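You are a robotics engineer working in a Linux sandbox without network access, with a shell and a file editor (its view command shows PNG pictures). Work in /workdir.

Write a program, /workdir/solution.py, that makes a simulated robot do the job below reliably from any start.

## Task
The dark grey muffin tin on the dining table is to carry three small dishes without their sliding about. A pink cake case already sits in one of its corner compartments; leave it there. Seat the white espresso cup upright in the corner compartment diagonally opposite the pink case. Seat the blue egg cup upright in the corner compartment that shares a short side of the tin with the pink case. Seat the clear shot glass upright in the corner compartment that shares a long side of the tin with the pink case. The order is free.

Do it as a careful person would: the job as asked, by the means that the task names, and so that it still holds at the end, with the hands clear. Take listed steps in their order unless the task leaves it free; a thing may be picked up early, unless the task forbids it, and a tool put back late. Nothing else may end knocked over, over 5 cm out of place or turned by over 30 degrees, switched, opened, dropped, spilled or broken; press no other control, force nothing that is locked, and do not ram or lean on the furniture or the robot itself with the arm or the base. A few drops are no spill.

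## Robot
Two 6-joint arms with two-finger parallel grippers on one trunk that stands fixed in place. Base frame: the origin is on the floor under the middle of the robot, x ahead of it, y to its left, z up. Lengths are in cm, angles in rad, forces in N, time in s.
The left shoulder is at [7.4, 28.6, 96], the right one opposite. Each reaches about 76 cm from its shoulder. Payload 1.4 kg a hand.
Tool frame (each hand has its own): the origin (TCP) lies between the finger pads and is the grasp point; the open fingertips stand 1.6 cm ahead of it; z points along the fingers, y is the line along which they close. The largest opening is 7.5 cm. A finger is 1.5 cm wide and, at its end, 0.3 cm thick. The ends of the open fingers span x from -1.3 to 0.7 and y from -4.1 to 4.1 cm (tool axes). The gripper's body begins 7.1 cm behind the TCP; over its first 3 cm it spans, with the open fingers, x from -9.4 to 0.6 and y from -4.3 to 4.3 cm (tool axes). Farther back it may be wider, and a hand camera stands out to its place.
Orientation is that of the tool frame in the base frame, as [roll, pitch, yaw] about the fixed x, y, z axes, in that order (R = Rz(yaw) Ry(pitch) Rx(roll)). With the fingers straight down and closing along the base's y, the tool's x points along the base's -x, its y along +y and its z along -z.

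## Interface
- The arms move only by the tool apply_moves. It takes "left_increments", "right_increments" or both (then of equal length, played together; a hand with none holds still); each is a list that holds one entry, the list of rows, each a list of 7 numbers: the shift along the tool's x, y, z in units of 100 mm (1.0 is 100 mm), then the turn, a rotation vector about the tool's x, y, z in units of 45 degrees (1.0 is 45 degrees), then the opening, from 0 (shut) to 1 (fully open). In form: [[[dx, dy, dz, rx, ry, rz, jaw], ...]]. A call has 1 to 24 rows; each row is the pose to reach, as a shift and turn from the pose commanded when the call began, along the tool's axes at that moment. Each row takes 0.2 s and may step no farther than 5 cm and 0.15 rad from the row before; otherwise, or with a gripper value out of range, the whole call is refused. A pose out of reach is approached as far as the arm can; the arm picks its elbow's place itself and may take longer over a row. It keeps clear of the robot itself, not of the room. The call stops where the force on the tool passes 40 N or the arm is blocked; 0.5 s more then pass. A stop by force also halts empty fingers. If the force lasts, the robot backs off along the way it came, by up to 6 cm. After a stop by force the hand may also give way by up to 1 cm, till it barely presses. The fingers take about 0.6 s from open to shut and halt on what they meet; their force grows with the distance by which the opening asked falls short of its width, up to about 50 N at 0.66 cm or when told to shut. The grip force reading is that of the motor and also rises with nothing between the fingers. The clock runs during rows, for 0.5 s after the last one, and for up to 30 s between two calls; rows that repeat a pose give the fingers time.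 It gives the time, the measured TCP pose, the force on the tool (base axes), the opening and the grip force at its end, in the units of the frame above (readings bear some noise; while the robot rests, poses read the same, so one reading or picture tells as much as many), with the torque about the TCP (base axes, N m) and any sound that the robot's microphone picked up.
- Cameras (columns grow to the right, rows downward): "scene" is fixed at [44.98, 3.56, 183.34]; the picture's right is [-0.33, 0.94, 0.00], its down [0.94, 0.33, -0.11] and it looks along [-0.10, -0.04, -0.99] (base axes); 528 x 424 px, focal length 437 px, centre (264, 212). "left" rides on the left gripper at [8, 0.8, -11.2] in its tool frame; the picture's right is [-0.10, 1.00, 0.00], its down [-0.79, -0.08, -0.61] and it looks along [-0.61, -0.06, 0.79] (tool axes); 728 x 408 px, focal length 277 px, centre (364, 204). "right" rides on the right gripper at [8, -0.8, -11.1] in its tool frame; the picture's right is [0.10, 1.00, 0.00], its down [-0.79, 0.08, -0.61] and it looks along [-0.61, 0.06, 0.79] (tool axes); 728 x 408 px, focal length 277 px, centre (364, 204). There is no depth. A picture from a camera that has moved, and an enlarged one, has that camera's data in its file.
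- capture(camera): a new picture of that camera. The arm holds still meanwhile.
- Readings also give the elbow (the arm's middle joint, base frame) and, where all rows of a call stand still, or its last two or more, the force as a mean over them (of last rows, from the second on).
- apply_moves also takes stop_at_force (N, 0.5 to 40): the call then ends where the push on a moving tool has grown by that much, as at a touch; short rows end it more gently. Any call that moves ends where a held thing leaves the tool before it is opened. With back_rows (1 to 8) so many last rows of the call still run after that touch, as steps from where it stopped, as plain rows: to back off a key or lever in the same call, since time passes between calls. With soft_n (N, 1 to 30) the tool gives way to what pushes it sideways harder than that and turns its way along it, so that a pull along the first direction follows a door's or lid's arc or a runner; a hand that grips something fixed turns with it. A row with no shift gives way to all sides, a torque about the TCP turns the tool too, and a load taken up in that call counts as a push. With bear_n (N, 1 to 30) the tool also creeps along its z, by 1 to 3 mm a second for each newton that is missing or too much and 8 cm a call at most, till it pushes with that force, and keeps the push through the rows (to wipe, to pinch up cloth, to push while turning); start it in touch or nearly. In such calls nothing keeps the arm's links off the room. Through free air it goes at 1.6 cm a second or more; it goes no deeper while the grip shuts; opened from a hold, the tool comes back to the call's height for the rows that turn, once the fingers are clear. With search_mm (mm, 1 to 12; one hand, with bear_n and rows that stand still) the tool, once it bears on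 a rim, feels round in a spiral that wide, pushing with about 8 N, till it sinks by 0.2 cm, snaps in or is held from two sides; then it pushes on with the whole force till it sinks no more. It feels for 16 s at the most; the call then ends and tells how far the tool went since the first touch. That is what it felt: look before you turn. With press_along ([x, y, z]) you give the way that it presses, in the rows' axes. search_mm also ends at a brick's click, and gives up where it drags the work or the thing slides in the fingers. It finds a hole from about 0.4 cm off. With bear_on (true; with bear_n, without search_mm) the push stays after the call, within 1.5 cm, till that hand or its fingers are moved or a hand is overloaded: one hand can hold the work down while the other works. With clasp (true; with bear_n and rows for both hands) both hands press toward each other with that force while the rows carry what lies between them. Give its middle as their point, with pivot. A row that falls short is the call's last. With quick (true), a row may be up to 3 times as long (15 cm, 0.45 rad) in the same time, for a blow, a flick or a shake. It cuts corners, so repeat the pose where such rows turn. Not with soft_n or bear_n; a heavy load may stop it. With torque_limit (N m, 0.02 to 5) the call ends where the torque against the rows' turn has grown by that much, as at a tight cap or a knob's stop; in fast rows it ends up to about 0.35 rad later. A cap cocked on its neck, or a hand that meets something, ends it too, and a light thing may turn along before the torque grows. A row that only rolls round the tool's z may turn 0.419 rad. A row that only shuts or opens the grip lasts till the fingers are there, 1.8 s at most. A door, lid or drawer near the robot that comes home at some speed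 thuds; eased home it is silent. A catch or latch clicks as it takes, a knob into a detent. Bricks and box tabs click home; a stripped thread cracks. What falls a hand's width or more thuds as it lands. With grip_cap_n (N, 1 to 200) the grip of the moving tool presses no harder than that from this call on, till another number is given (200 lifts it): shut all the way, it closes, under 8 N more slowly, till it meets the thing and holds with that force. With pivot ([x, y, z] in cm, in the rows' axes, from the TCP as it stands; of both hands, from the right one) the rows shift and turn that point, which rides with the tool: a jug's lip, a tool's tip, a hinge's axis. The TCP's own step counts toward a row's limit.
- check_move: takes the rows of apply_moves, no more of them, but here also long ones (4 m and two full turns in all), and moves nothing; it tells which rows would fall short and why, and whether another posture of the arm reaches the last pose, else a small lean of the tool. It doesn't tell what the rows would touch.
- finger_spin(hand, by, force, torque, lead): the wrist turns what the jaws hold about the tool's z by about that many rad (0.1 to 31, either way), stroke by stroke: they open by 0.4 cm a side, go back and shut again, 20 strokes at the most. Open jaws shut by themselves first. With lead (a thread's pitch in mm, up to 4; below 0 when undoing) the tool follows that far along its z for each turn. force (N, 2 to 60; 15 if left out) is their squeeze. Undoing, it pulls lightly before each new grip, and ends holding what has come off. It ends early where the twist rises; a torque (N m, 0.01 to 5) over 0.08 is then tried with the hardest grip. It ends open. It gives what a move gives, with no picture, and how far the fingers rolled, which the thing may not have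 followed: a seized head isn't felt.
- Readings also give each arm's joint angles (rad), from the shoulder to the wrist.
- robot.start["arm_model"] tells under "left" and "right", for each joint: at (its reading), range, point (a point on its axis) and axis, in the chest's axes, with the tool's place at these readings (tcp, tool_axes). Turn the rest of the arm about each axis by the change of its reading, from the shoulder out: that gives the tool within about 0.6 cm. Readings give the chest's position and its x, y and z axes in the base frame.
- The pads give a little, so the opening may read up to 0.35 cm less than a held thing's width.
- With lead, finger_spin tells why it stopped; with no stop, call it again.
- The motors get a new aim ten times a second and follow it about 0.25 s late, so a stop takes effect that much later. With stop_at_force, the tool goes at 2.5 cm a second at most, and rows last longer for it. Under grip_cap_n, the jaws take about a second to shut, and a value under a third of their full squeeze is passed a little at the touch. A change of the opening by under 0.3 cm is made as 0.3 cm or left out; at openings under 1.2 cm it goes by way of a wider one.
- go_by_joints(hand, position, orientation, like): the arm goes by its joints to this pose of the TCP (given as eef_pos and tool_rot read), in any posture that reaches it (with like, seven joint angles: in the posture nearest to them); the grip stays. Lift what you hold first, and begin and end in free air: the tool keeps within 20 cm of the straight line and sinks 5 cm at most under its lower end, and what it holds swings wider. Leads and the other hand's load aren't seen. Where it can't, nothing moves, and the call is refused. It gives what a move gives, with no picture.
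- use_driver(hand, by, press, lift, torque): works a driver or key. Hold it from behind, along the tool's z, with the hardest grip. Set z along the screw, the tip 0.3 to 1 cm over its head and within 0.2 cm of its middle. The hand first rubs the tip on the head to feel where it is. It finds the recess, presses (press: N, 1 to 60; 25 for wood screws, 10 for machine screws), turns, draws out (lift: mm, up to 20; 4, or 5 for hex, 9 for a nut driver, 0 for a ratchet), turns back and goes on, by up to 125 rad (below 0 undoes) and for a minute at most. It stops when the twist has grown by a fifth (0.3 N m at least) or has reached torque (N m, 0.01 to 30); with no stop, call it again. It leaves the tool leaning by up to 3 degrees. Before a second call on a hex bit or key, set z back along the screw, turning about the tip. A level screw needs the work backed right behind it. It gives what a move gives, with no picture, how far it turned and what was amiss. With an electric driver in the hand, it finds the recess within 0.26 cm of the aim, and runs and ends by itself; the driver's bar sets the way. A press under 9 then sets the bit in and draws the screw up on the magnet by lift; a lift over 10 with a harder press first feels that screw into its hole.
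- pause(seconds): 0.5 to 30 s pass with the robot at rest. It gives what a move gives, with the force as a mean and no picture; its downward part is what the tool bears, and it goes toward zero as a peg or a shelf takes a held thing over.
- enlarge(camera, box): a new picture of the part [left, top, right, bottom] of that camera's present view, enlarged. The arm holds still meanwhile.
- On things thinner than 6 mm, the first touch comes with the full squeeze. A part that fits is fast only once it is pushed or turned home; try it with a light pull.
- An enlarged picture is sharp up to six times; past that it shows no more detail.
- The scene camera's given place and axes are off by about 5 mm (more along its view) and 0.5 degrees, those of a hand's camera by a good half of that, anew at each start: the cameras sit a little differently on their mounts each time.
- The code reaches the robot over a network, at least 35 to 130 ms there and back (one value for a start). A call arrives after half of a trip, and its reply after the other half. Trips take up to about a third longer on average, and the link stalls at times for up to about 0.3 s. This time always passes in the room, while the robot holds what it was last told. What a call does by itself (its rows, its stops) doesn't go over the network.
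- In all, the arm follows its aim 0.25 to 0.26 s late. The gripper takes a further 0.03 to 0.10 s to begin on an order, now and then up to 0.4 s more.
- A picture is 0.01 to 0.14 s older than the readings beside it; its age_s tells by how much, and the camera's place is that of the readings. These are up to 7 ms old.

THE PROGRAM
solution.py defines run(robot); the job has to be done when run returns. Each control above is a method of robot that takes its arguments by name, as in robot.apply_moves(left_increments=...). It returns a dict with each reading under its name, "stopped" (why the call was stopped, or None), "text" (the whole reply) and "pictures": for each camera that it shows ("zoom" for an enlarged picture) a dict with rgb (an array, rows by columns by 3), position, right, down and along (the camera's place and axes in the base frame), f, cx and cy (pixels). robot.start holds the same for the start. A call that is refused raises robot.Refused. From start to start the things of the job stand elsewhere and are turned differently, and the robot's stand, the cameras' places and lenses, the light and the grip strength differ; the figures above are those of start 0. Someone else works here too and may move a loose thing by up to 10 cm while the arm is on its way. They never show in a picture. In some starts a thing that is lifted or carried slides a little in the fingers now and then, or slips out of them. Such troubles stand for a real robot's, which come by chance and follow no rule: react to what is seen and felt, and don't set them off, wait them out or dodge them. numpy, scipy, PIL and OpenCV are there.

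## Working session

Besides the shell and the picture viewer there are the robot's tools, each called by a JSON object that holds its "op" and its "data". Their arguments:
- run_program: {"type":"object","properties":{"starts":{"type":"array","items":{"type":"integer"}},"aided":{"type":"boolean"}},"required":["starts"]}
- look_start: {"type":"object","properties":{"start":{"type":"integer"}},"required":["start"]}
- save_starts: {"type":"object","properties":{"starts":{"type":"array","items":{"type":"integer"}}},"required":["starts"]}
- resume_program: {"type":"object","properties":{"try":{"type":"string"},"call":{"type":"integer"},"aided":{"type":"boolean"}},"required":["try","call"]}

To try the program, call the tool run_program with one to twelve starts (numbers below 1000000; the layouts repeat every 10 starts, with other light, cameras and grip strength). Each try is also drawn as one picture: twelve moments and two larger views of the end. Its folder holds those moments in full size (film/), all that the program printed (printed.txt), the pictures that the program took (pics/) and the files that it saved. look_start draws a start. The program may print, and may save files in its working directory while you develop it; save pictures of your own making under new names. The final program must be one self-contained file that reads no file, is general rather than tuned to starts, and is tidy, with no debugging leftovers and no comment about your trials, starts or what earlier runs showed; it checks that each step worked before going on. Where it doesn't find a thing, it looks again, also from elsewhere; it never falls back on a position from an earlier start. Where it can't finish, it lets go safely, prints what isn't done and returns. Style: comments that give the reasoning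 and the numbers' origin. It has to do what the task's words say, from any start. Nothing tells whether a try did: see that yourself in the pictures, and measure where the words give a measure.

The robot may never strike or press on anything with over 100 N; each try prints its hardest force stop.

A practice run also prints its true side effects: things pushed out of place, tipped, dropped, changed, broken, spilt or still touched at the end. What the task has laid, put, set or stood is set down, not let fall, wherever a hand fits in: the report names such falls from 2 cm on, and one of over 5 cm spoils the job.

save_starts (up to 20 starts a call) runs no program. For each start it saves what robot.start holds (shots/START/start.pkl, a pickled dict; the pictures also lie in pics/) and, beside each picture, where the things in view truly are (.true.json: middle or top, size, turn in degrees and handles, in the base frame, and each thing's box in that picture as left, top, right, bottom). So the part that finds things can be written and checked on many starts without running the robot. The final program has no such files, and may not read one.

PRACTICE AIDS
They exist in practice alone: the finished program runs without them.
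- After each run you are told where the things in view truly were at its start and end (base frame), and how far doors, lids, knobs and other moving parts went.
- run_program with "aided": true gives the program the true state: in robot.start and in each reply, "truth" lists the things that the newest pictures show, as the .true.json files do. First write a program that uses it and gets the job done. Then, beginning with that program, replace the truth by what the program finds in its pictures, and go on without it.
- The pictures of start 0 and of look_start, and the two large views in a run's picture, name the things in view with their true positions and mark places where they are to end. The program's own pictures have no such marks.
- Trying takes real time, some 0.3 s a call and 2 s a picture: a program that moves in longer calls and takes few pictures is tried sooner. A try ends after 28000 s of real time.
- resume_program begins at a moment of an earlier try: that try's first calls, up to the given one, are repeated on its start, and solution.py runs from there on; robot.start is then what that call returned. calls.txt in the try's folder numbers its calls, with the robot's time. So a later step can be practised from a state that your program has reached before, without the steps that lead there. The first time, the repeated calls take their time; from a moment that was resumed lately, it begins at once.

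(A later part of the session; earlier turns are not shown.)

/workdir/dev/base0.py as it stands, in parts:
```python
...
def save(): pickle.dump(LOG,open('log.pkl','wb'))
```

View /workdir/runs/041_start302/film.png

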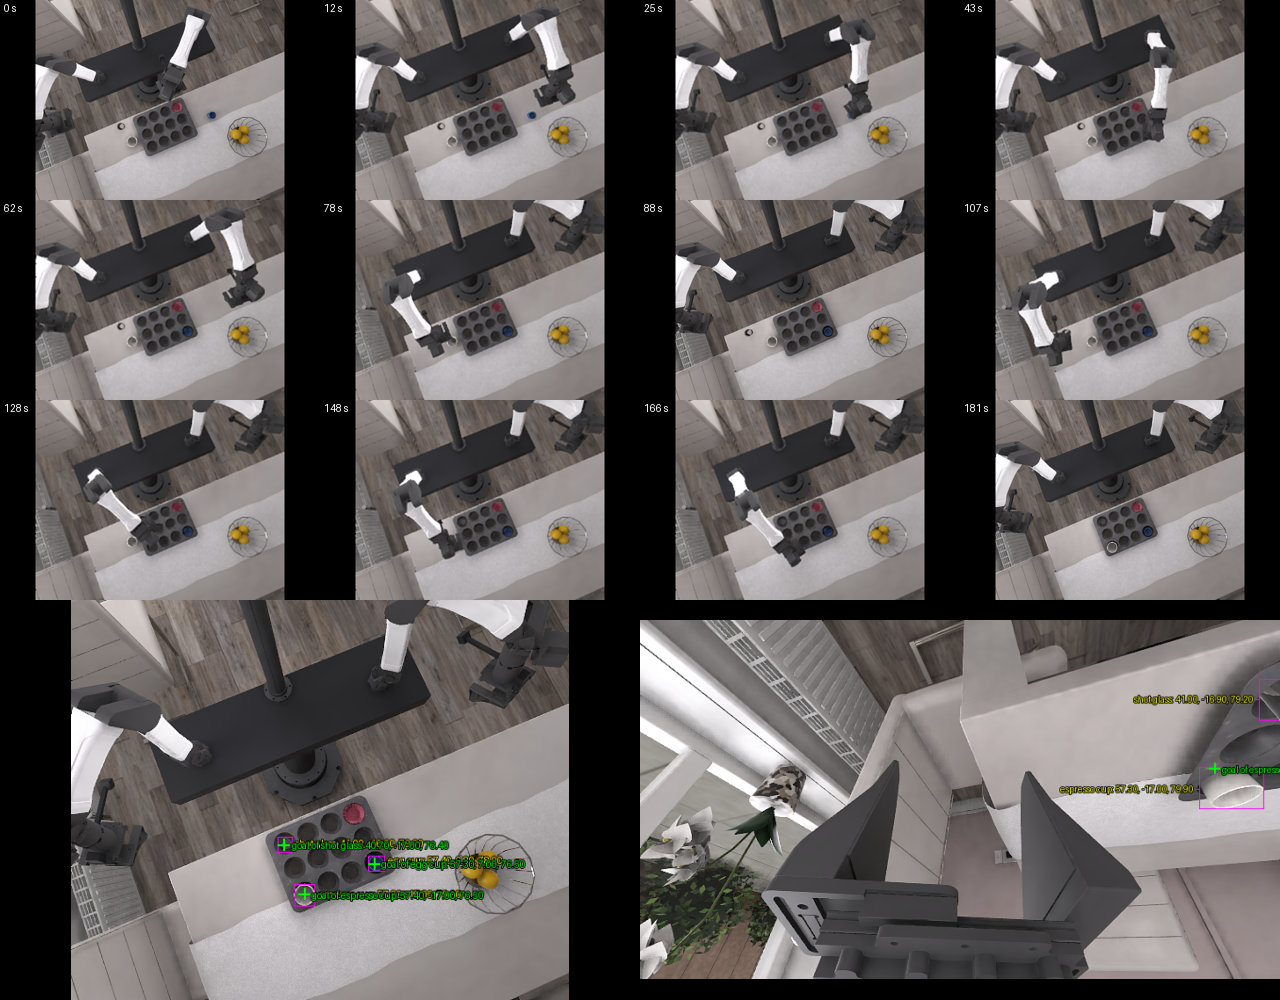

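View /workdir/runs/041_start307/film.png

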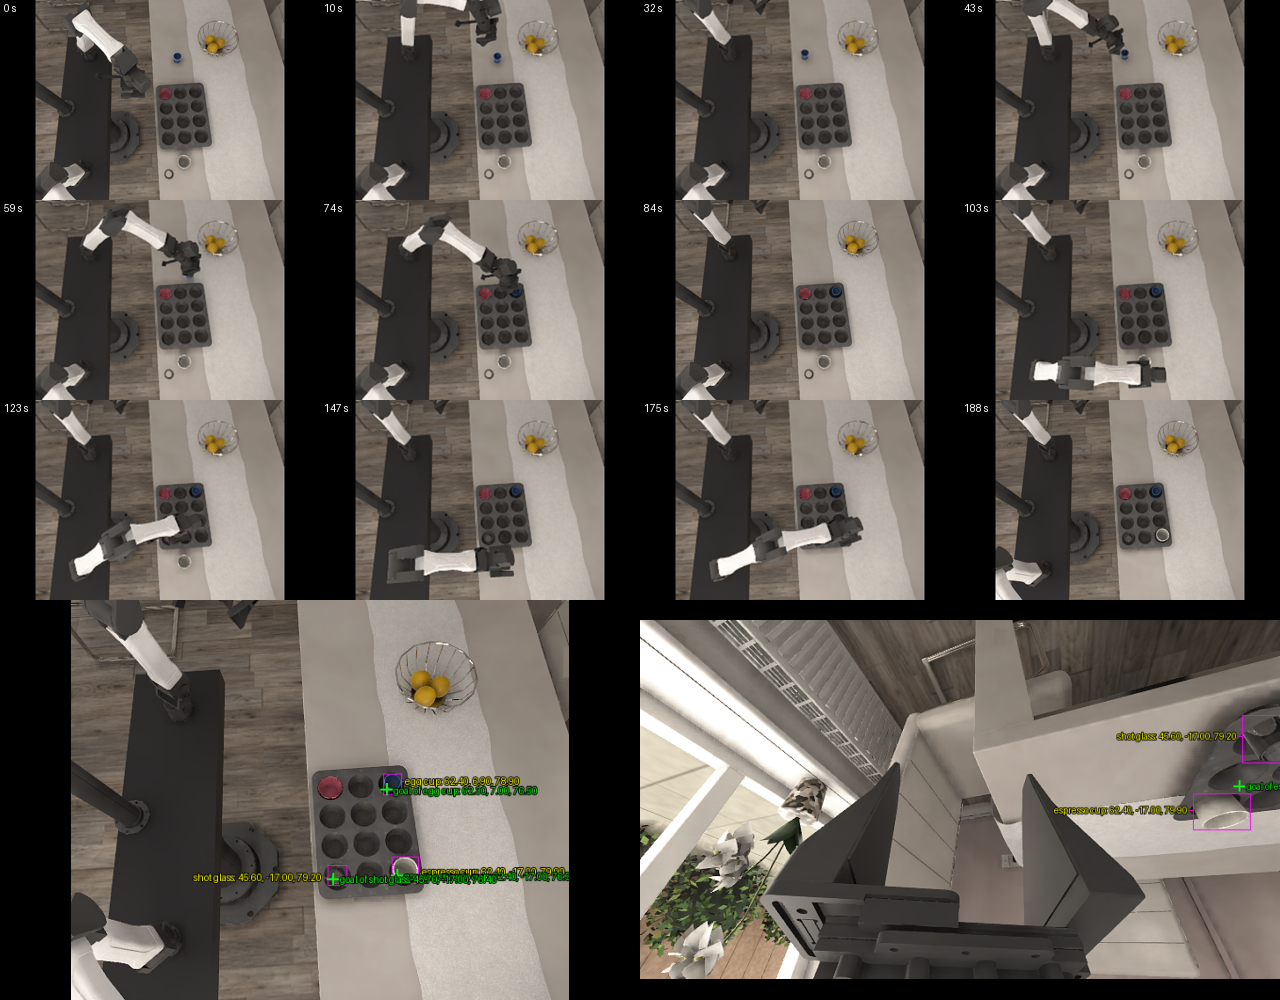

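```bash
cd /workdir && tail -n 62 solution.py; sed -n 818,838p solution.py; for s in 300 301 302 303 304 305 306 307 308 309 310 311; do echo "== $s: $(cat runs/041_start$s/printed.txt)"; done; ls runs/041_start300
```

```text
                    break
                axes = hold.axes @ turn_onto(arm.held.axis, planned)
                dish = arm.held.in_room(np.zeros(3), axes)
                tcp = at_height(goal.foot - dish.foot, goal.bottom - dish.bottom + height)
                if height > 0:
                    arm.move(tcp, axes, CREEP, within=0.3)
                else:
                    arm.touch(tcp, axes)
                self.watch(arm)
            else:
                if arm.load.bottom < goal.bottom + (0.4 if into_tin else 0.8):
                    self.let_go(arm, hold.gap)
                    return goal
        raise Trouble(f"the {planner.dish.name} does not go down")

    def let_go(self, arm, gap):
        """Open the fingers and draw the hand back along them."""
        arm.relax()
        if arm.held is not None:
            self.last_seen[arm.held.dish], arm.held = arm.load, None
        arm.set_gap(gap)
        arm.back_off(APPROACH)
        arm.set_gap(FULL_GAP)

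    def free_hands(self):
        """Leave the hands open and above everything. A dish that could not even be put back is
        lowered onto whatever is under it, so that it does not fall."""
        for arm in self.arms:
            if arm.held is not None and arm.grips(arm.held.dish):
                with suppress(Trouble, self.robot.Refused):
                    drop = self.room.dropped(arm.load).rim - arm.load.rim
                    arm.touch(arm.tcp + drop, arm.axes)
                with suppress(Trouble, self.robot.Refused):
                    self.let_go(arm, FULL_GAP)
            if arm.held is not None:
                self.last_seen[arm.held.dish], arm.held = self.room.dropped(arm.load), None
            with suppress(Trouble, self.robot.Refused):
                if arm.tcp[2] < TIN_TOP_Z + 8:      # the fingertips may be among the dishes
                    arm.back_off(APPROACH)
                if arm.jaw < 1:
                    arm.set_gap(FULL_GAP)


def run(robot):
    job = Job(robot)
    for _ in range(ROUNDS):
        dish = None
        try:
            job.survey()
            dish = job.next_dish()
            if dish is None:
                break
            job.advance(dish)
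        except (Trouble, robot.Refused) as trouble:
            print(f"Starting afresh, as {trouble}.")
            job.failures[dish] += 1
            job.free_hands()
        if job.failures[None] >= MOST_FAILURES:
            break
    for dish in DISHES:
        if dish not in job.seated:
            print(f"Not done: the {dish.name} was not seen upright in its compartment.")
        bare = self.overhead.pick(self.to_rough, self.overhead.project(places))
        space = np.min([bare + 2, self.tin.distance(places),
                        *(pose.clearance(places + UP) for pose in self.others(dish))], 0)
        # The hand can lean every way only at about 40 cm from the arm's base.
        cost = (np.abs(norm((places - base)[:, :2]) - 40) + 1.5 * np.maximum(11 - space, 0)
                + 0.1 * norm(places - self.tin.well(dish.well)))
        order = np.argsort(cost)
        return places[spaced(places, order[(space[order] > 6) & (cost[order] < 25)], 8.0, 2)]


# ------------------------------------------------------------------------------------ the arms

JOINTS = [0, 1, 3, 4, 5, 6]         # the third of the seven readings is no joint
SHOULDER, ELBOW, ROLL = 1, 2, 5     # among those six
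# How far each joint stays behind its command after a slow move, either way (measured).
FRICTION = np.array([0.0038, 0.0130, 0.0065, 0.0050, 0.0052, 0.0048])
# What the readings may be off by: each joint's angle, and a shift that includes the overhead
# camera's error. These nine numbers tell the hand's true pose within 0.2 cm in any posture.
BIAS_SPREAD = np.append(np.array([0.5, 0.5, 1, 3, 2, 2]) * DEG, (1.5, 1.5, 0.5))
GRIP_N = 20         # some twenty times a dish's weight, and far from harming china or glass
TRAVEL, CARRY, CREEP = 2.7, 1.3, 0.7        # mean cm a row
== 300: 
== 301: Starting afresh, as the egg cup is not where it was.
== 302: Starting afresh, as the shot glass is not where it was.
== 303: Starting afresh, as the egg cup is not where it was.
== 304: 
== 305: 
== 306: 
== 307: Starting afresh, as the egg cup is not where it was.
== 308: Starting afresh, as the egg cup is not where it was.
== 309: 
== 310: 
== 311: Starting afresh, as the egg cup is not where it was.
calls.txt
film
film.png
pics
printed.txt
solution.py
```

```bash
cd /workdir && head -n 24 runs/041_start307/calls.txt | cut -c1-200; ls runs/041_start307/pics | grep -v json | head -40; cat runs/041_start307/pics/$(ls runs/041_start307/pics | grep json | sed -n 5p)
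```

```text
1 5.0 s apply_moves
2 5.1 s capture
3 6.0 s enlarge
4 6.5 s enlarge
5 6.9 s enlarge
6 10.4 s apply_moves
7 13.9 s apply_moves
8 14.0 s capture
9 17.8 s apply_moves
10 17.9 s capture
11 18.3 s enlarge
12 21.7 s apply_moves
13 23.7 s apply_moves
14 23.8 s capture
15 24.1 s enlarge
16 26.7 s apply_moves
17 28.1 s apply_moves
18 31.7 s apply_moves
19 31.8 s capture
20 32.4 s enlarge
21 32.6 s enlarge
22 32.9 s enlarge
23 33.1 s enlarge
24 37.3 s apply_moves
000_left.png
000_right.png
000_scene.png
003_scene.png
004_zoom.png
005_zoom.png
006_zoom.png
010_left.png
013_left.png
014_zoom.png
018_left.png
019_zoom.png
024_scene.png
025_zoom.png
026_zoom.png
027_zoom.png
028_zoom.png
031_left.png
032_zoom.png
036_left.png
037_zoom.png
039_left.png
040_zoom.png
043_left.png
044_zoom.png
047_left.png
048_zoom.png
051_left.png
052_zoom.png
055_left.png
056_zoom.png
059_left.png
060_zoom.png
062_left.png
063_zoom.png
065_left.png
066_zoom.png
073_left.png
074_zoom.png
078_scene.png
{"position": [41.53, -32.8, 180.4], "right": [0.9987, -0.0515, 0.0], "down": [-0.0484, -0.9389, -0.3407], "along": [0.0175, 0.3403, -0.9402], "f": 3104.8, "cx": 1.2, "cy": 863.5, "age_s": 0.123}
```

```bash
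cd /workdir && cat > dev/moved.py <<'E'
import glob, os, sys
from PIL import Image, ImageDraw
rows=[]
for s in (301,302,303,307,308,311):
    ps=sorted(glob.glob(f'runs/041_start{s}/pics/*.png'))
    ps=[p for p in ps if 'zoom' not in p and not os.path.basename(p).startswith('000')]
    sc=[i for i,p in enumerate(ps) if 'scene' in p]
    # the round with the fewest hand pictures is the one that was given up
    k=min(range(len(sc)-1), key=lambda k: sc[k+1]-sc[k])
    seq=ps[sc[k]:sc[k+1]+1]
    print(s,[os.path.basename(p) for p in seq])
    seq=[seq[0]]+seq[1:-1][-2:]+[seq[-1]]
    ims=[]
    for p in seq:
        im=Image.open(p).convert('RGB'); im=im.resize((int(im.width*260/im.height),260))
        ImageDraw.Draw(im).text((4,4),f'{s} {os.path.basename(p)}',fill='yellow'); ims.append(im)
    rows.append(ims)
W=max(sum(i.width for i in r) for r in rows)
out=Image.new('RGB',(W,260*len(rows)))
for j,r in enumerate(rows):
    x=0
    for i in r: out.paste(i,(x,260*j)); x+=i.width
out.save('dev/moved_041.png')
E
python3 dev/moved.py
```

```text
301 ['002_scene.png', '011_left.png', '014_left.png', '019_left.png', '025_scene.png']
302 ['062_scene.png', '067_right.png', '069_right.png', '074_right.png', '080_scene.png']
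303 ['003_scene.png', '010_left.png', '013_left.png', '018_left.png', '024_scene.png']
307 ['003_scene.png', '010_left.png', '013_left.png', '018_left.png', '024_scene.png']
308 ['004_scene.png', '011_left.png', '014_left.png', '019_left.png', '025_scene.png']
311 ['004_scene.png', '011_left.png', '014_left.png', '019_left.png', '022_left.png', '029_scene.png']
```

View /workdir/dev/moved_041.png

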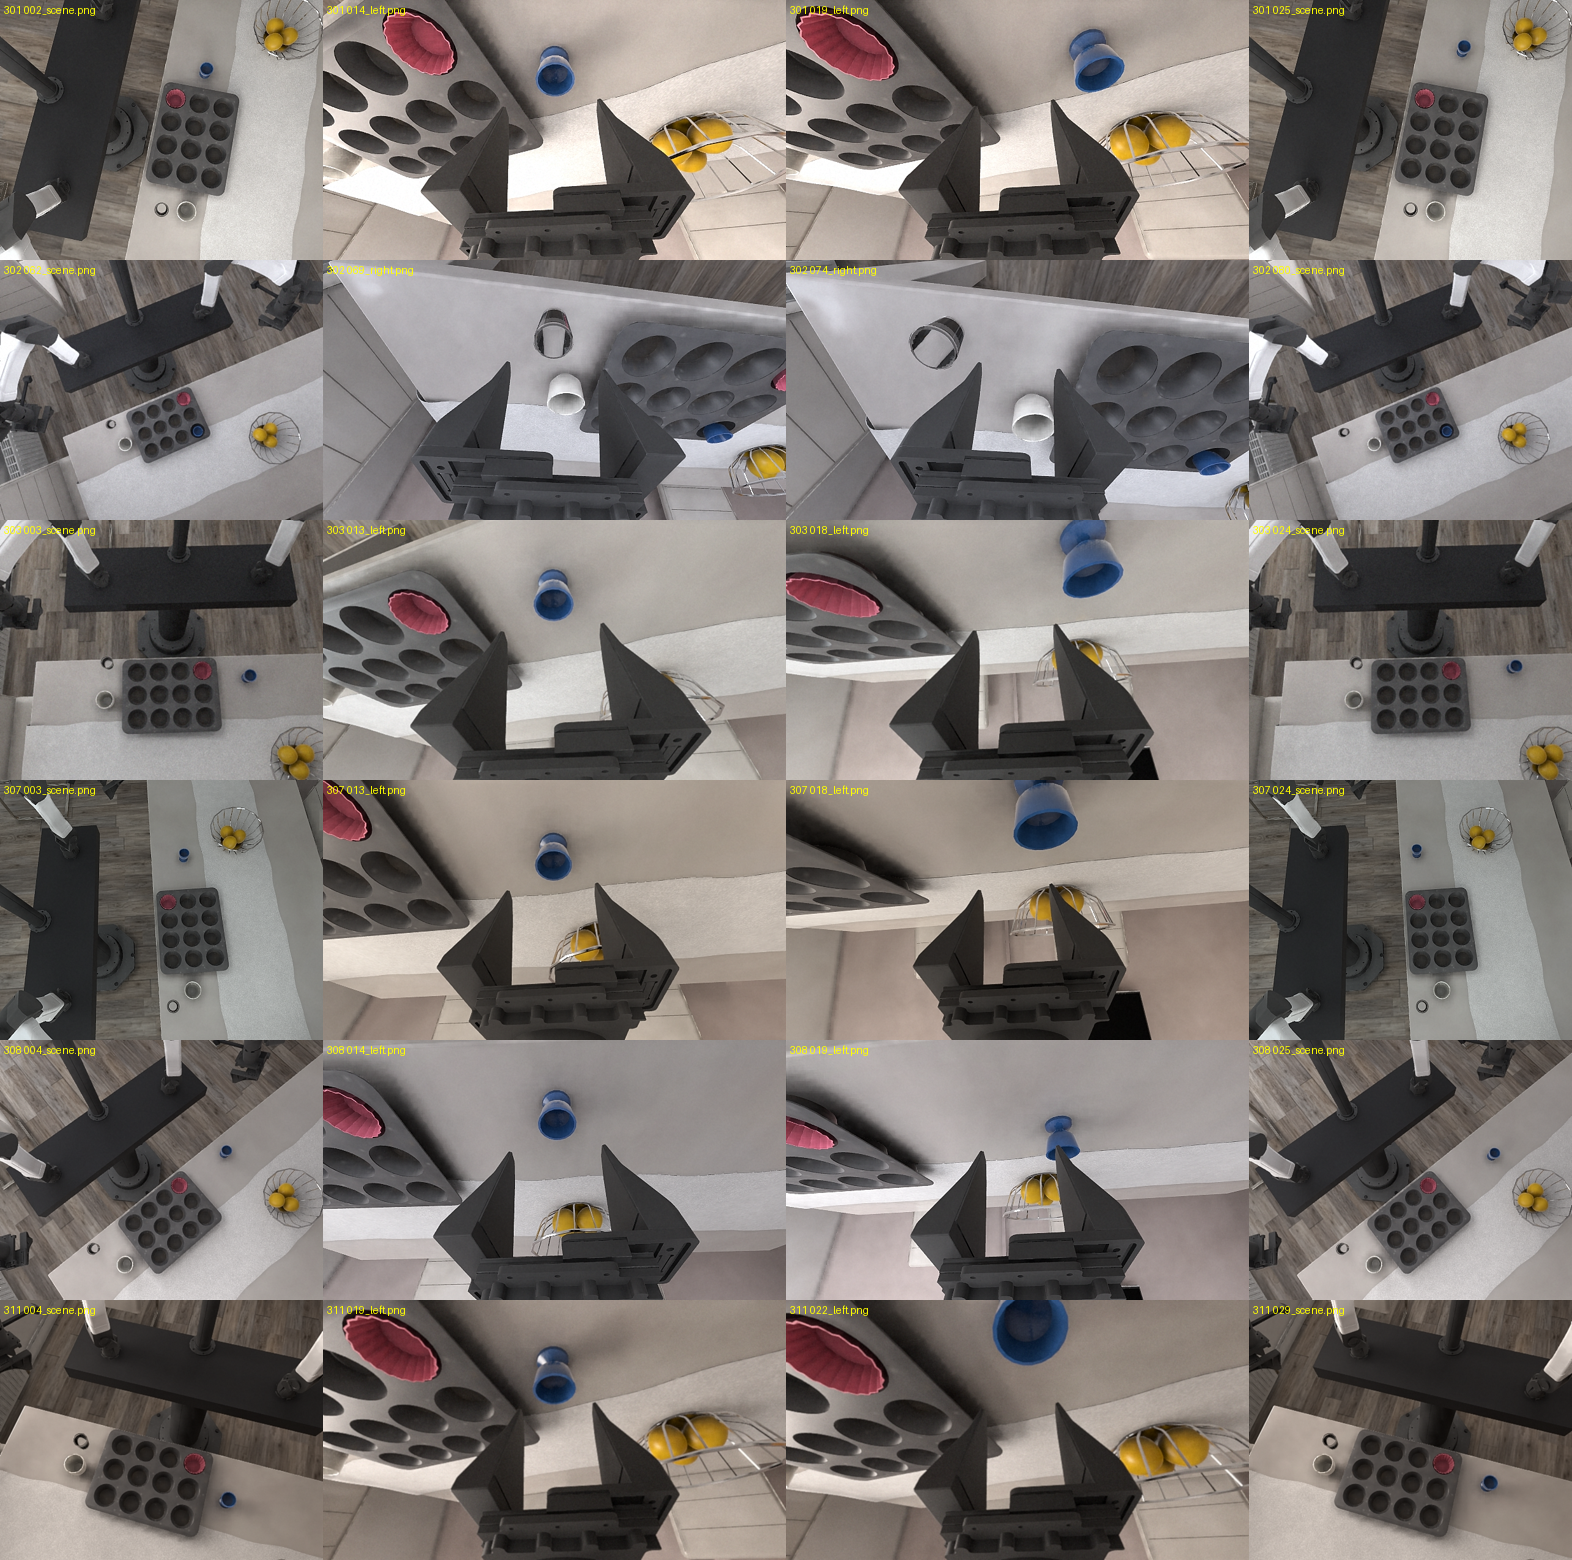

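{"op": "run_program", "data": {"starts": [312,313,314,315,316,317,318,319,320,321,322,323], "aided": false}}

```text
start 312: the program ran to its end; ended at 179 s after 152 calls; force stops 0; side effects: none; picture: runs/042_start312/film.png
truly, at the start (base frame, cm): espresso cup middle [49.5, -27.2, 78.8], turned -7.0 degrees; muffin tin top [57.3, -17.0, 76.5], turned -90.0 degrees; egg cup middle [54.2, 25.1, 78.4], turned 67.0 degrees; muffin tin top [57.3, 7.0, 76.5], turned -90.0 degrees; shot glass middle [38.2, -30.4, 78.8], turned 142.0 degrees; muffin tin top [40.7, -17.0, 76.4], turned -90.0 degrees; cake case middle [40.7, 7.0, 78.1], turned -90.0 degrees; muffin tin middle [49.0, -5.0, 77.7], turned -90.0 degrees
truly, at the end (base frame, cm): espresso cup middle [57.4, -17.0, 79.9], turned 8.0 degrees; muffin tin top [57.4, -17.0, 76.5], turned -90.0 degrees; egg cup middle [57.5, 6.8, 78.9], turned 37.0 degrees; muffin tin top [57.4, 7.0, 76.5], turned -90.0 degrees; shot glass middle [40.7, -17.0, 79.2], turned 173.0 degrees; muffin tin top [40.7, -17.0, 76.4], turned -90.0 degrees
Starting afresh, as the shot glass is not where it was.

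start 313: the program ran to its end; ended at 157 s after 140 calls; force stops 0; side effects: none; picture: runs/042_start313/film.png
truly, at the start (base frame, cm): espresso cup middle [50.4, -28.3, 78.8], turned 94.0 degrees; muffin tin top [57.3, -17.0, 76.5], turned -90.0 degrees; egg cup middle [43.2, 24.0, 78.4], turned -103.0 degrees; muffin tin top [57.3, 7.0, 76.5], turned -90.0 degrees; shot glass middle [36.9, -27.9, 78.8], turned -173.0 degrees; muffin tin top [40.7, -17.0, 76.4], turned -90.0 degrees; cake case middle [40.7, 7.0, 78.1], turned -90.0 degrees; muffin tin middle [49.0, -5.0, 77.7], turned -90.0 degrees
truly, at the end (base frame, cm): espresso cup middle [57.3, -17.0, 79.9], turned 109.0 degrees; muffin tin top [57.4, -17.0, 76.5], turned -90.0 degrees; egg cup middle [57.5, 7.0, 78.9], turned -119.0 degrees; muffin tin top [57.3, 7.0, 76.5], turned -90.0 degrees; shot glass middle [40.8, -17.0, 79.2], turned -158.0 degrees; muffin tin top [40.7, -17.0, 76.4], turned -90.0 degrees

start 314: the program ran to its end; ended at 149 s after 137 calls; force stops 0; side effects: none; picture: runs/042_start314/film.png
truly, at the start (base frame, cm): espresso cup middle [46.0, -28.2, 78.8], turned 49.0 degrees; muffin tin top [52.3, -17.0, 76.5], turned -90.0 degrees; egg cup middle [48.7, 32.4, 78.4], turned 135.0 degrees; muffin tin top [52.3, 7.0, 76.5], turned -90.0 degrees; shot glass middle [32.9, -30.1, 78.8], turned -16.0 degrees; muffin tin top [35.7, -17.0, 76.4], turned -90.0 degrees; cake case middle [35.7, 7.0, 78.1], turned -90.0 degrees; muffin tin middle [44.0, -5.0, 77.7], turned -90.0 degrees
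truly, at the end (base frame, cm): espresso cup middle [52.3, -17.0, 79.9], turned 63.0 degrees; muffin tin top [52.3, -17.0, 76.5], turned -90.0 degrees; egg cup middle [52.4, 6.9, 78.9], turned 105.0 degrees; muffin tin top [52.3, 7.0, 76.5], turned -90.0 degrees; shot glass middle [35.7, -17.0, 79.2], turned 15.0 degrees; muffin tin top [35.6, -17.0, 76.4], turned -90.0 degrees

start 315: the program ran to its end; ended at 167 s after 141 calls; force stops 0; side effects: none; picture: runs/042_start315/film.png
truly, at the start (base frame, cm): espresso cup middle [39.0, -23.0, 78.8], turned 85.0 degrees; muffin tin top [52.3, -12.0, 76.5], turned -90.0 degrees; egg cup middle [45.1, 36.9, 78.4], turned -1.0 degrees; muffin tin top [52.3, 12.0, 76.5], turned -90.0 degrees; shot glass middle [34.2, -30.4, 78.8], turned -87.0 degrees; muffin tin top [35.7, -12.0, 76.4], turned -90.0 degrees; cake case middle [35.7, 12.0, 78.1], turned -90.0 degrees; muffin tin middle [44.0, 0.0, 77.7], turned -90.0 degrees
truly, at the end (base frame, cm): espresso cup middle [52.3, -12.0, 79.9], turned 87.0 degrees; muffin tin top [52.4, -12.0, 76.5], turned -90.0 degrees; egg cup middle [52.5, 11.9, 78.9], turned -45.0 degrees; muffin tin top [52.3, 12.0, 76.5], turned -90.0 degrees; shot glass middle [35.6, -11.9, 79.2], turned -57.0 degrees; muffin tin top [35.7, -12.0, 76.4], turned -90.0 degrees; cake case middle [35.7, 12.0, 78.3], turned -90.0 degrees

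start 316: the program ran to its end; ended at 161 s after 138 calls; force stops 0; side effects: none; picture: runs/042_start316/film.png
truly, at the start (base frame, cm): espresso cup middle [49.7, -27.9, 78.8], turned -25.0 degrees; muffin tin top [57.3, -17.0, 76.5], turned -90.0 degrees; egg cup middle [49.8, 18.5, 78.4], turned -174.0 degrees; muffin tin top [57.3, 7.0, 76.5], turned -90.0 degrees; shot glass middle [39.4, -33.0, 78.8], turned 104.0 degrees; muffin tin top [40.7, -17.0, 76.4], turned -90.0 degrees; cake case middle [40.7, 7.0, 78.1], turned -90.0 degrees; muffin tin middle [49.0, -5.0, 77.7], turned -90.0 degrees
truly, at the end (base frame, cm): espresso cup middle [57.3, -17.0, 79.9], turned -10.0 degrees; muffin tin top [57.3, -17.0, 76.5], turned -90.0 degrees; egg cup middle [57.5, 7.0, 78.9], turned 169.0 degrees; muffin tin top [57.3, 7.0, 76.5], turned -90.0 degrees; shot glass middle [40.5, -17.0, 79.2], turned 119.0 degrees; muffin tin top [40.7, -17.0, 76.4], turned -90.0 degrees

start 317: the program ran to its end; ended at 166 s after 144 calls; force stops 0; side effects: none; picture: runs/042_start317/film.png
truly, at the start (base frame, cm): espresso cup middle [52.1, -28.9, 78.8], turned 97.0 degrees; muffin tin top [62.3, -17.0, 76.5], turned -90.0 degrees; egg cup middle [54.4, 29.4, 78.4], turned -28.0 degrees; muffin tin top [62.3, 7.0, 76.5], turned -90.0 degrees; shot glass middle [44.5, -34.0, 78.8], turned 80.0 degrees; muffin tin top [45.7, -17.0, 76.4], turned -90.0 degrees; cake case middle [45.7, 7.0, 78.1], turned -90.0 degrees; muffin tin middle [54.0, -5.0, 77.7], turned -90.0 degrees
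truly, at the end (base frame, cm): espresso cup middle [62.4, -16.9, 79.9], turned 112.0 degrees; muffin tin top [62.4, -17.0, 76.5], turned -90.0 degrees; egg cup middle [62.2, 7.1, 78.9], turned -58.0 degrees; muffin tin top [62.3, 7.0, 76.5], turned -90.0 degrees; shot glass middle [45.4, -17.0, 79.2], turned 95.0 degrees; muffin tin top [45.7, -17.0, 76.4], turned -90.0 degrees

start 318: the program ran to its end; ended at 177 s after 155 calls; force stops 0; side effects: none; picture: runs/042_start318/film.png
truly, at the start (base frame, cm): espresso cup middle [51.0, -29.0, 78.8], turned -90.0 degrees; muffin tin top [57.3, -17.0, 76.5], turned -90.0 degrees; egg cup middle [42.0, 32.2, 78.4], turned -100.0 degrees; muffin tin top [57.3, 7.0, 76.5], turned -90.0 degrees; shot glass middle [38.5, -35.2, 78.8], turned 155.0 degrees; muffin tin top [40.7, -17.0, 76.4], turned -90.0 degrees; cake case middle [40.7, 7.0, 78.1], turned -90.0 degrees; muffin tin middle [49.0, -5.0, 77.7], turned -90.0 degrees
truly, at the end (base frame, cm): espresso cup middle [57.3, -17.0, 79.9], turned -75.0 degrees; muffin tin top [57.3, -17.0, 76.5], turned -90.0 degrees; egg cup middle [57.3, 6.9, 78.9], turned -130.0 degrees; muffin tin top [57.3, 7.0, 76.5], turned -90.0 degrees; shot glass middle [40.6, -16.9, 79.2], turned -175.0 degrees; muffin tin top [40.7, -17.0, 76.4], turned -90.0 degrees
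Starting afresh, as the shot glass is not where it was.

start 319: the program ran to its end; ended at 175 s after 153 calls; force stops 0; side effects: none; picture: runs/042_start319/film.png
truly, at the start (base frame, cm): espresso cup middle [48.8, -26.9, 78.8], turned 90.0 degrees; muffin tin top [57.3, -17.0, 76.5], turned -90.0 degrees; egg cup middle [42.7, 30.1, 78.4], turned -47.0 degrees; muffin tin top [57.3, 7.0, 76.5], turned -90.0 degrees; shot glass middle [41.2, -29.7, 78.8], turned -95.0 degrees; muffin tin top [40.7, -17.0, 76.4], turned -90.0 degrees; cake case middle [40.7, 7.0, 78.1], turned -90.0 degrees; muffin tin middle [49.0, -5.0, 77.7], turned -90.0 degrees
truly, at the end (base frame, cm): espresso cup middle [57.3, -17.0, 79.9], turned 119.0 degrees; muffin tin top [57.4, -17.0, 76.5], turned -90.0 degrees; egg cup middle [57.4, 7.0, 78.9], turned -77.0 degrees; muffin tin top [57.3, 7.0, 76.5], turned -90.0 degrees; shot glass middle [40.5, -17.2, 79.2], turned -66.0 degrees; muffin tin top [40.7, -17.0, 76.4], turned -90.0 degrees
Starting afresh, as the shot glass is not where it was.

start 320: the program ran to its end; ended at 175 s after 151 calls; force stops 0; side effects: none; picture: runs/042_start320/film.png
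truly, at the start (base frame, cm): espresso cup middle [48.4, -28.3, 78.8], turned -71.0 degrees; muffin tin top [57.3, -17.0, 76.5], turned -90.0 degrees; egg cup middle [51.1, 31.4, 78.4], turned -68.0 degrees; muffin tin top [57.3, 7.0, 76.5], turned -90.0 degrees; shot glass middle [36.9, -27.0, 78.8], turned 161.0 degrees; muffin tin top [40.7, -17.0, 76.4], turned -90.0 degrees; cake case middle [40.7, 7.0, 78.1], turned -90.0 degrees; muffin tin middle [49.0, -5.0, 77.7], turned -90.0 degrees
truly, at the end (base frame, cm): espresso cup middle [57.3, -17.1, 79.9], turned -56.0 degrees; muffin tin top [57.3, -17.1, 76.5], turned -90.0 degrees; egg cup middle [57.5, 6.8, 78.9], turned -98.0 degrees; muffin tin top [57.3, 6.9, 76.5], turned -90.0 degrees; shot glass middle [40.6, -17.0, 79.2], turned 171.0 degrees; muffin tin top [40.6, -17.1, 76.4], turned -90.0 degrees
Starting afresh, as the shot glass is not where it was.

start 321: the program ran to its end; ended at 176 s after 150 calls; force stops 0; side effects: none; picture: runs/042_start321/film.png
truly, at the start (base frame, cm): espresso cup middle [46.0, -29.0, 78.8], turned -90.0 degrees; muffin tin top [52.3, -17.0, 76.5], turned -90.0 degrees; egg cup middle [44.1, 19.1, 78.4], turned 95.0 degrees; muffin tin top [52.3, 7.0, 76.5], turned -90.0 degrees; shot glass middle [38.1, -30.1, 78.8], turned -90.0 degrees; muffin tin top [35.7, -17.0, 76.4], turned -90.0 degrees; cake case middle [35.7, 7.0, 78.1], turned -90.0 degrees; muffin tin middle [44.0, -5.0, 77.7], turned -90.0 degrees
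truly, at the end (base frame, cm): espresso cup middle [52.3, -16.9, 79.9], turned -75.0 degrees; muffin tin top [52.3, -16.9, 76.5], turned -90.0 degrees; egg cup middle [52.0, 7.1, 78.9], turned 80.0 degrees; muffin tin top [52.3, 7.1, 76.5], turned -90.0 degrees; shot glass middle [35.4, -17.0, 79.2], turned -60.0 degrees; muffin tin top [35.7, -17.0, 76.4], turned -90.0 degrees

start 322: the program ran to its end; ended at 166 s after 142 calls; force stops 0; side effects: none; picture: runs/042_start322/film.png
truly, at the start (base frame, cm): espresso cup middle [49.5, -27.2, 78.8], turned -7.0 degrees; muffin tin top [57.3, -17.0, 76.5], turned -90.0 degrees; egg cup middle [54.2, 25.1, 78.4], turned 67.0 degrees; muffin tin top [57.3, 7.0, 76.5], turned -90.0 degrees; shot glass middle [38.2, -30.4, 78.8], turned 142.0 degrees; muffin tin top [40.7, -17.0, 76.4], turned -90.0 degrees; cake case middle [40.7, 7.0, 78.1], turned -90.0 degrees; muffin tin middle [49.0, -5.0, 77.7], turned -90.0 degrees
truly, at the end (base frame, cm): espresso cup middle [57.3, -17.0, 79.9], turned 11.0 degrees; muffin tin top [57.3, -17.0, 76.6], turned -90.0 degrees; egg cup middle [57.5, 6.9, 79.0], turned 38.0 degrees; muffin tin top [57.3, 7.0, 76.6], turned -90.0 degrees; shot glass middle [40.4, -17.1, 79.2], turned 157.0 degrees

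start 323: the program ran to its end; ended at 159 s after 138 calls; force stops 0; side effects: none; picture: runs/042_start323/film.png
truly, at the start (base frame, cm): espresso cup middle [50.4, -28.3, 78.8], turned 94.0 degrees; muffin tin top [57.3, -17.0, 76.5], turned -90.0 degrees; egg cup middle [43.2, 24.0, 78.4], turned -103.0 degrees; muffin tin top [57.3, 7.0, 76.5], turned -90.0 degrees; shot glass middle [36.9, -27.9, 78.8], turned -173.0 degrees; muffin tin top [40.7, -17.0, 76.4], turned -90.0 degrees; cake case middle [40.7, 7.0, 78.1], turned -90.0 degrees; muffin tin middle [49.0, -5.0, 77.7], turned -90.0 degrees
truly, at the end (base frame, cm): espresso cup middle [57.3, -17.0, 79.9], turned 111.0 degrees; muffin tin top [57.3, -17.0, 76.5], turned -90.0 degrees; egg cup middle [57.4, 6.9, 78.9], turned -117.0 degrees; muffin tin top [57.3, 7.0, 76.5], turned -90.0 degrees; shot glass middle [40.7, -17.0, 79.2], turned -158.0 degrees; muffin tin top [40.7, -17.0, 76.4], turned -90.0 degrees
```

```bash
cd /workdir && sed -e 's/(301,302,303,307,308,311)/(312,318,319,320)/; s/041/042/g' dev/moved.py > dev/moved2.py && python3 dev/moved2.py && python3 - <<'E'
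import glob, os
from PIL import Image, ImageDraw
rows=[]
for s in (315,322):
    ps=sorted(glob.glob(f'runs/042_start{s}/pics/*.png'))
    sc=[p for p in ps if 'scene' in p]
    hand=[p for p in ps if 'right' in p]
    ims=[]
    for p in (sc[1], sc[-1], hand[-1]):
        im=Image.open(p).convert('RGB'); im=im.resize((int(im.width*424/im.height),424))
        ImageDraw.Draw(im).text((4,4),f'{s} {os.path.basename(p)}',fill='yellow'); ims.append(im)
    rows.append(ims)
W=max(sum(i.width for i in r) for r in rows)
out=Image.new('RGB',(W,424*len(rows)))
for j,r in enumerate(rows):
    x=0
    for i in r: out.paste(i,(x,424*j)); x+=i.width
out.save('dev/ends_042.png')
E
cmp solution.py dev/final_v6.py && cmp solution.py runs/042_start323/solution.py && echo same; grep -nE '\bopen\(|pickle|json|import os|sleep' solution.py; grep -L '' runs/04[12]_start*/printed.txt | wc -l; cat runs/04[12]_start*/printed.txt | sort | uniq -c
```

```text
312 ['060_scene.png', '065_right.png', '067_right.png', '072_right.png', '078_scene.png']
318 ['061_scene.png', '066_right.png', '068_right.png', '073_right.png', '079_scene.png']
319 ['059_scene.png', '064_right.png', '066_right.png', '071_right.png', '077_scene.png']
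320 ['057_scene.png', '062_right.png', '064_right.png', '069_right.png', '075_scene.png']
same
14
      5 Starting afresh, as the egg cup is not where it was.
      5 Starting afresh, as the shot glass is not where it was.
```

View /workdir/dev/moved_042.png

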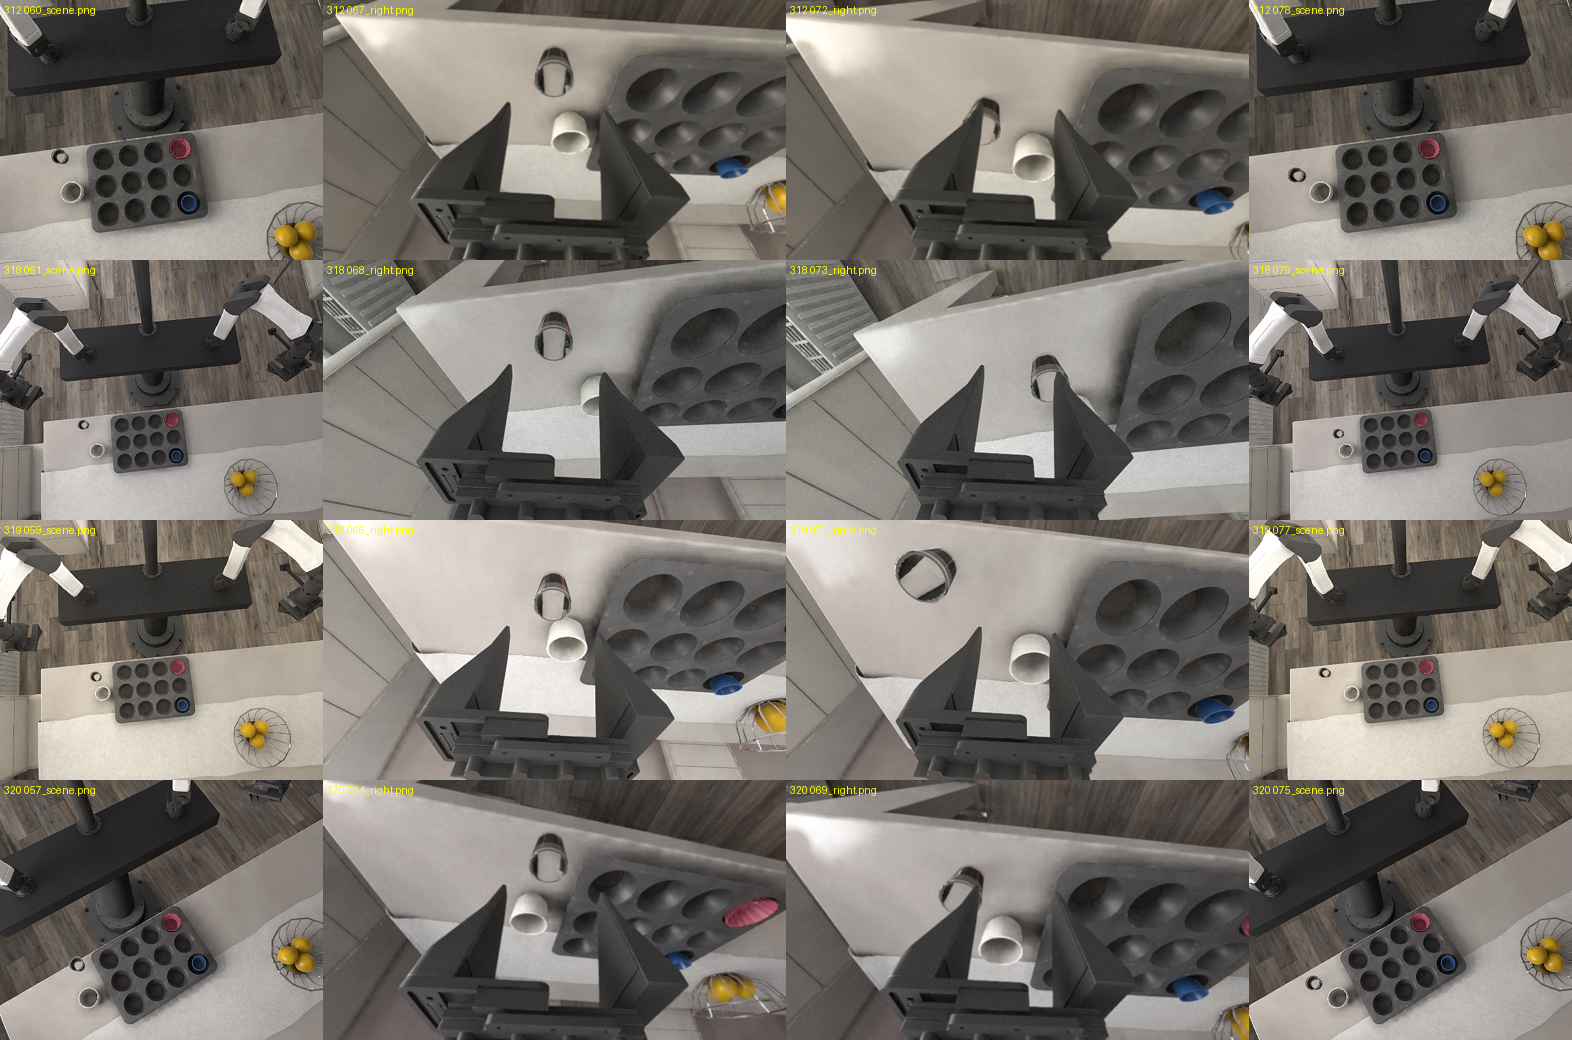

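View /workdir/dev/ends_042.png

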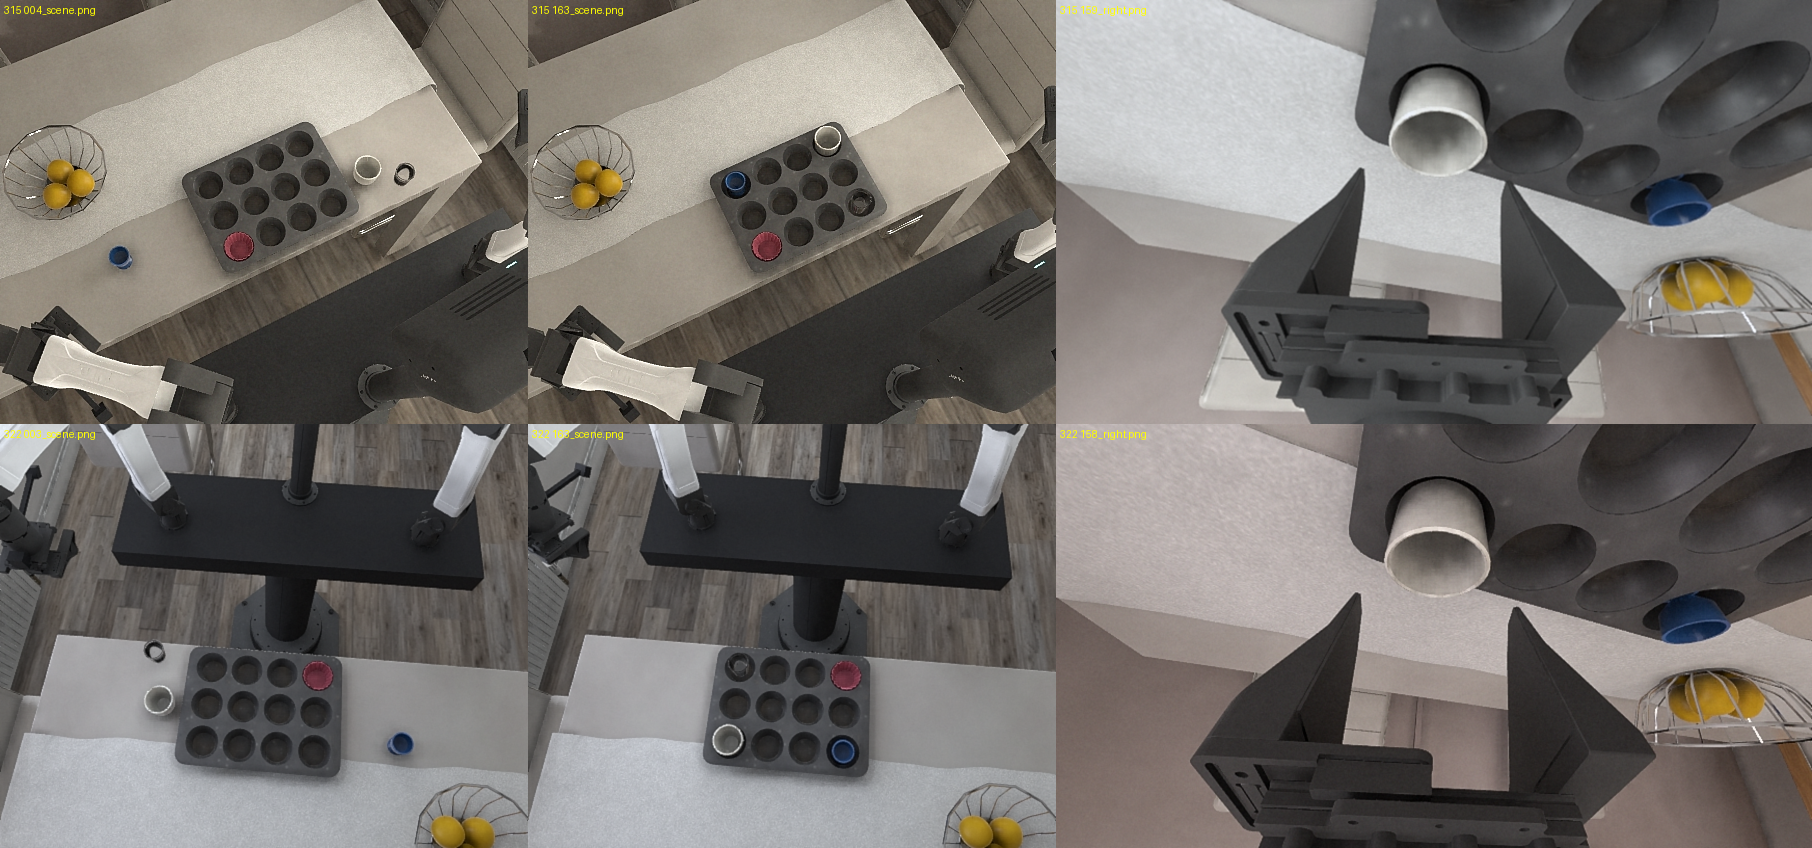

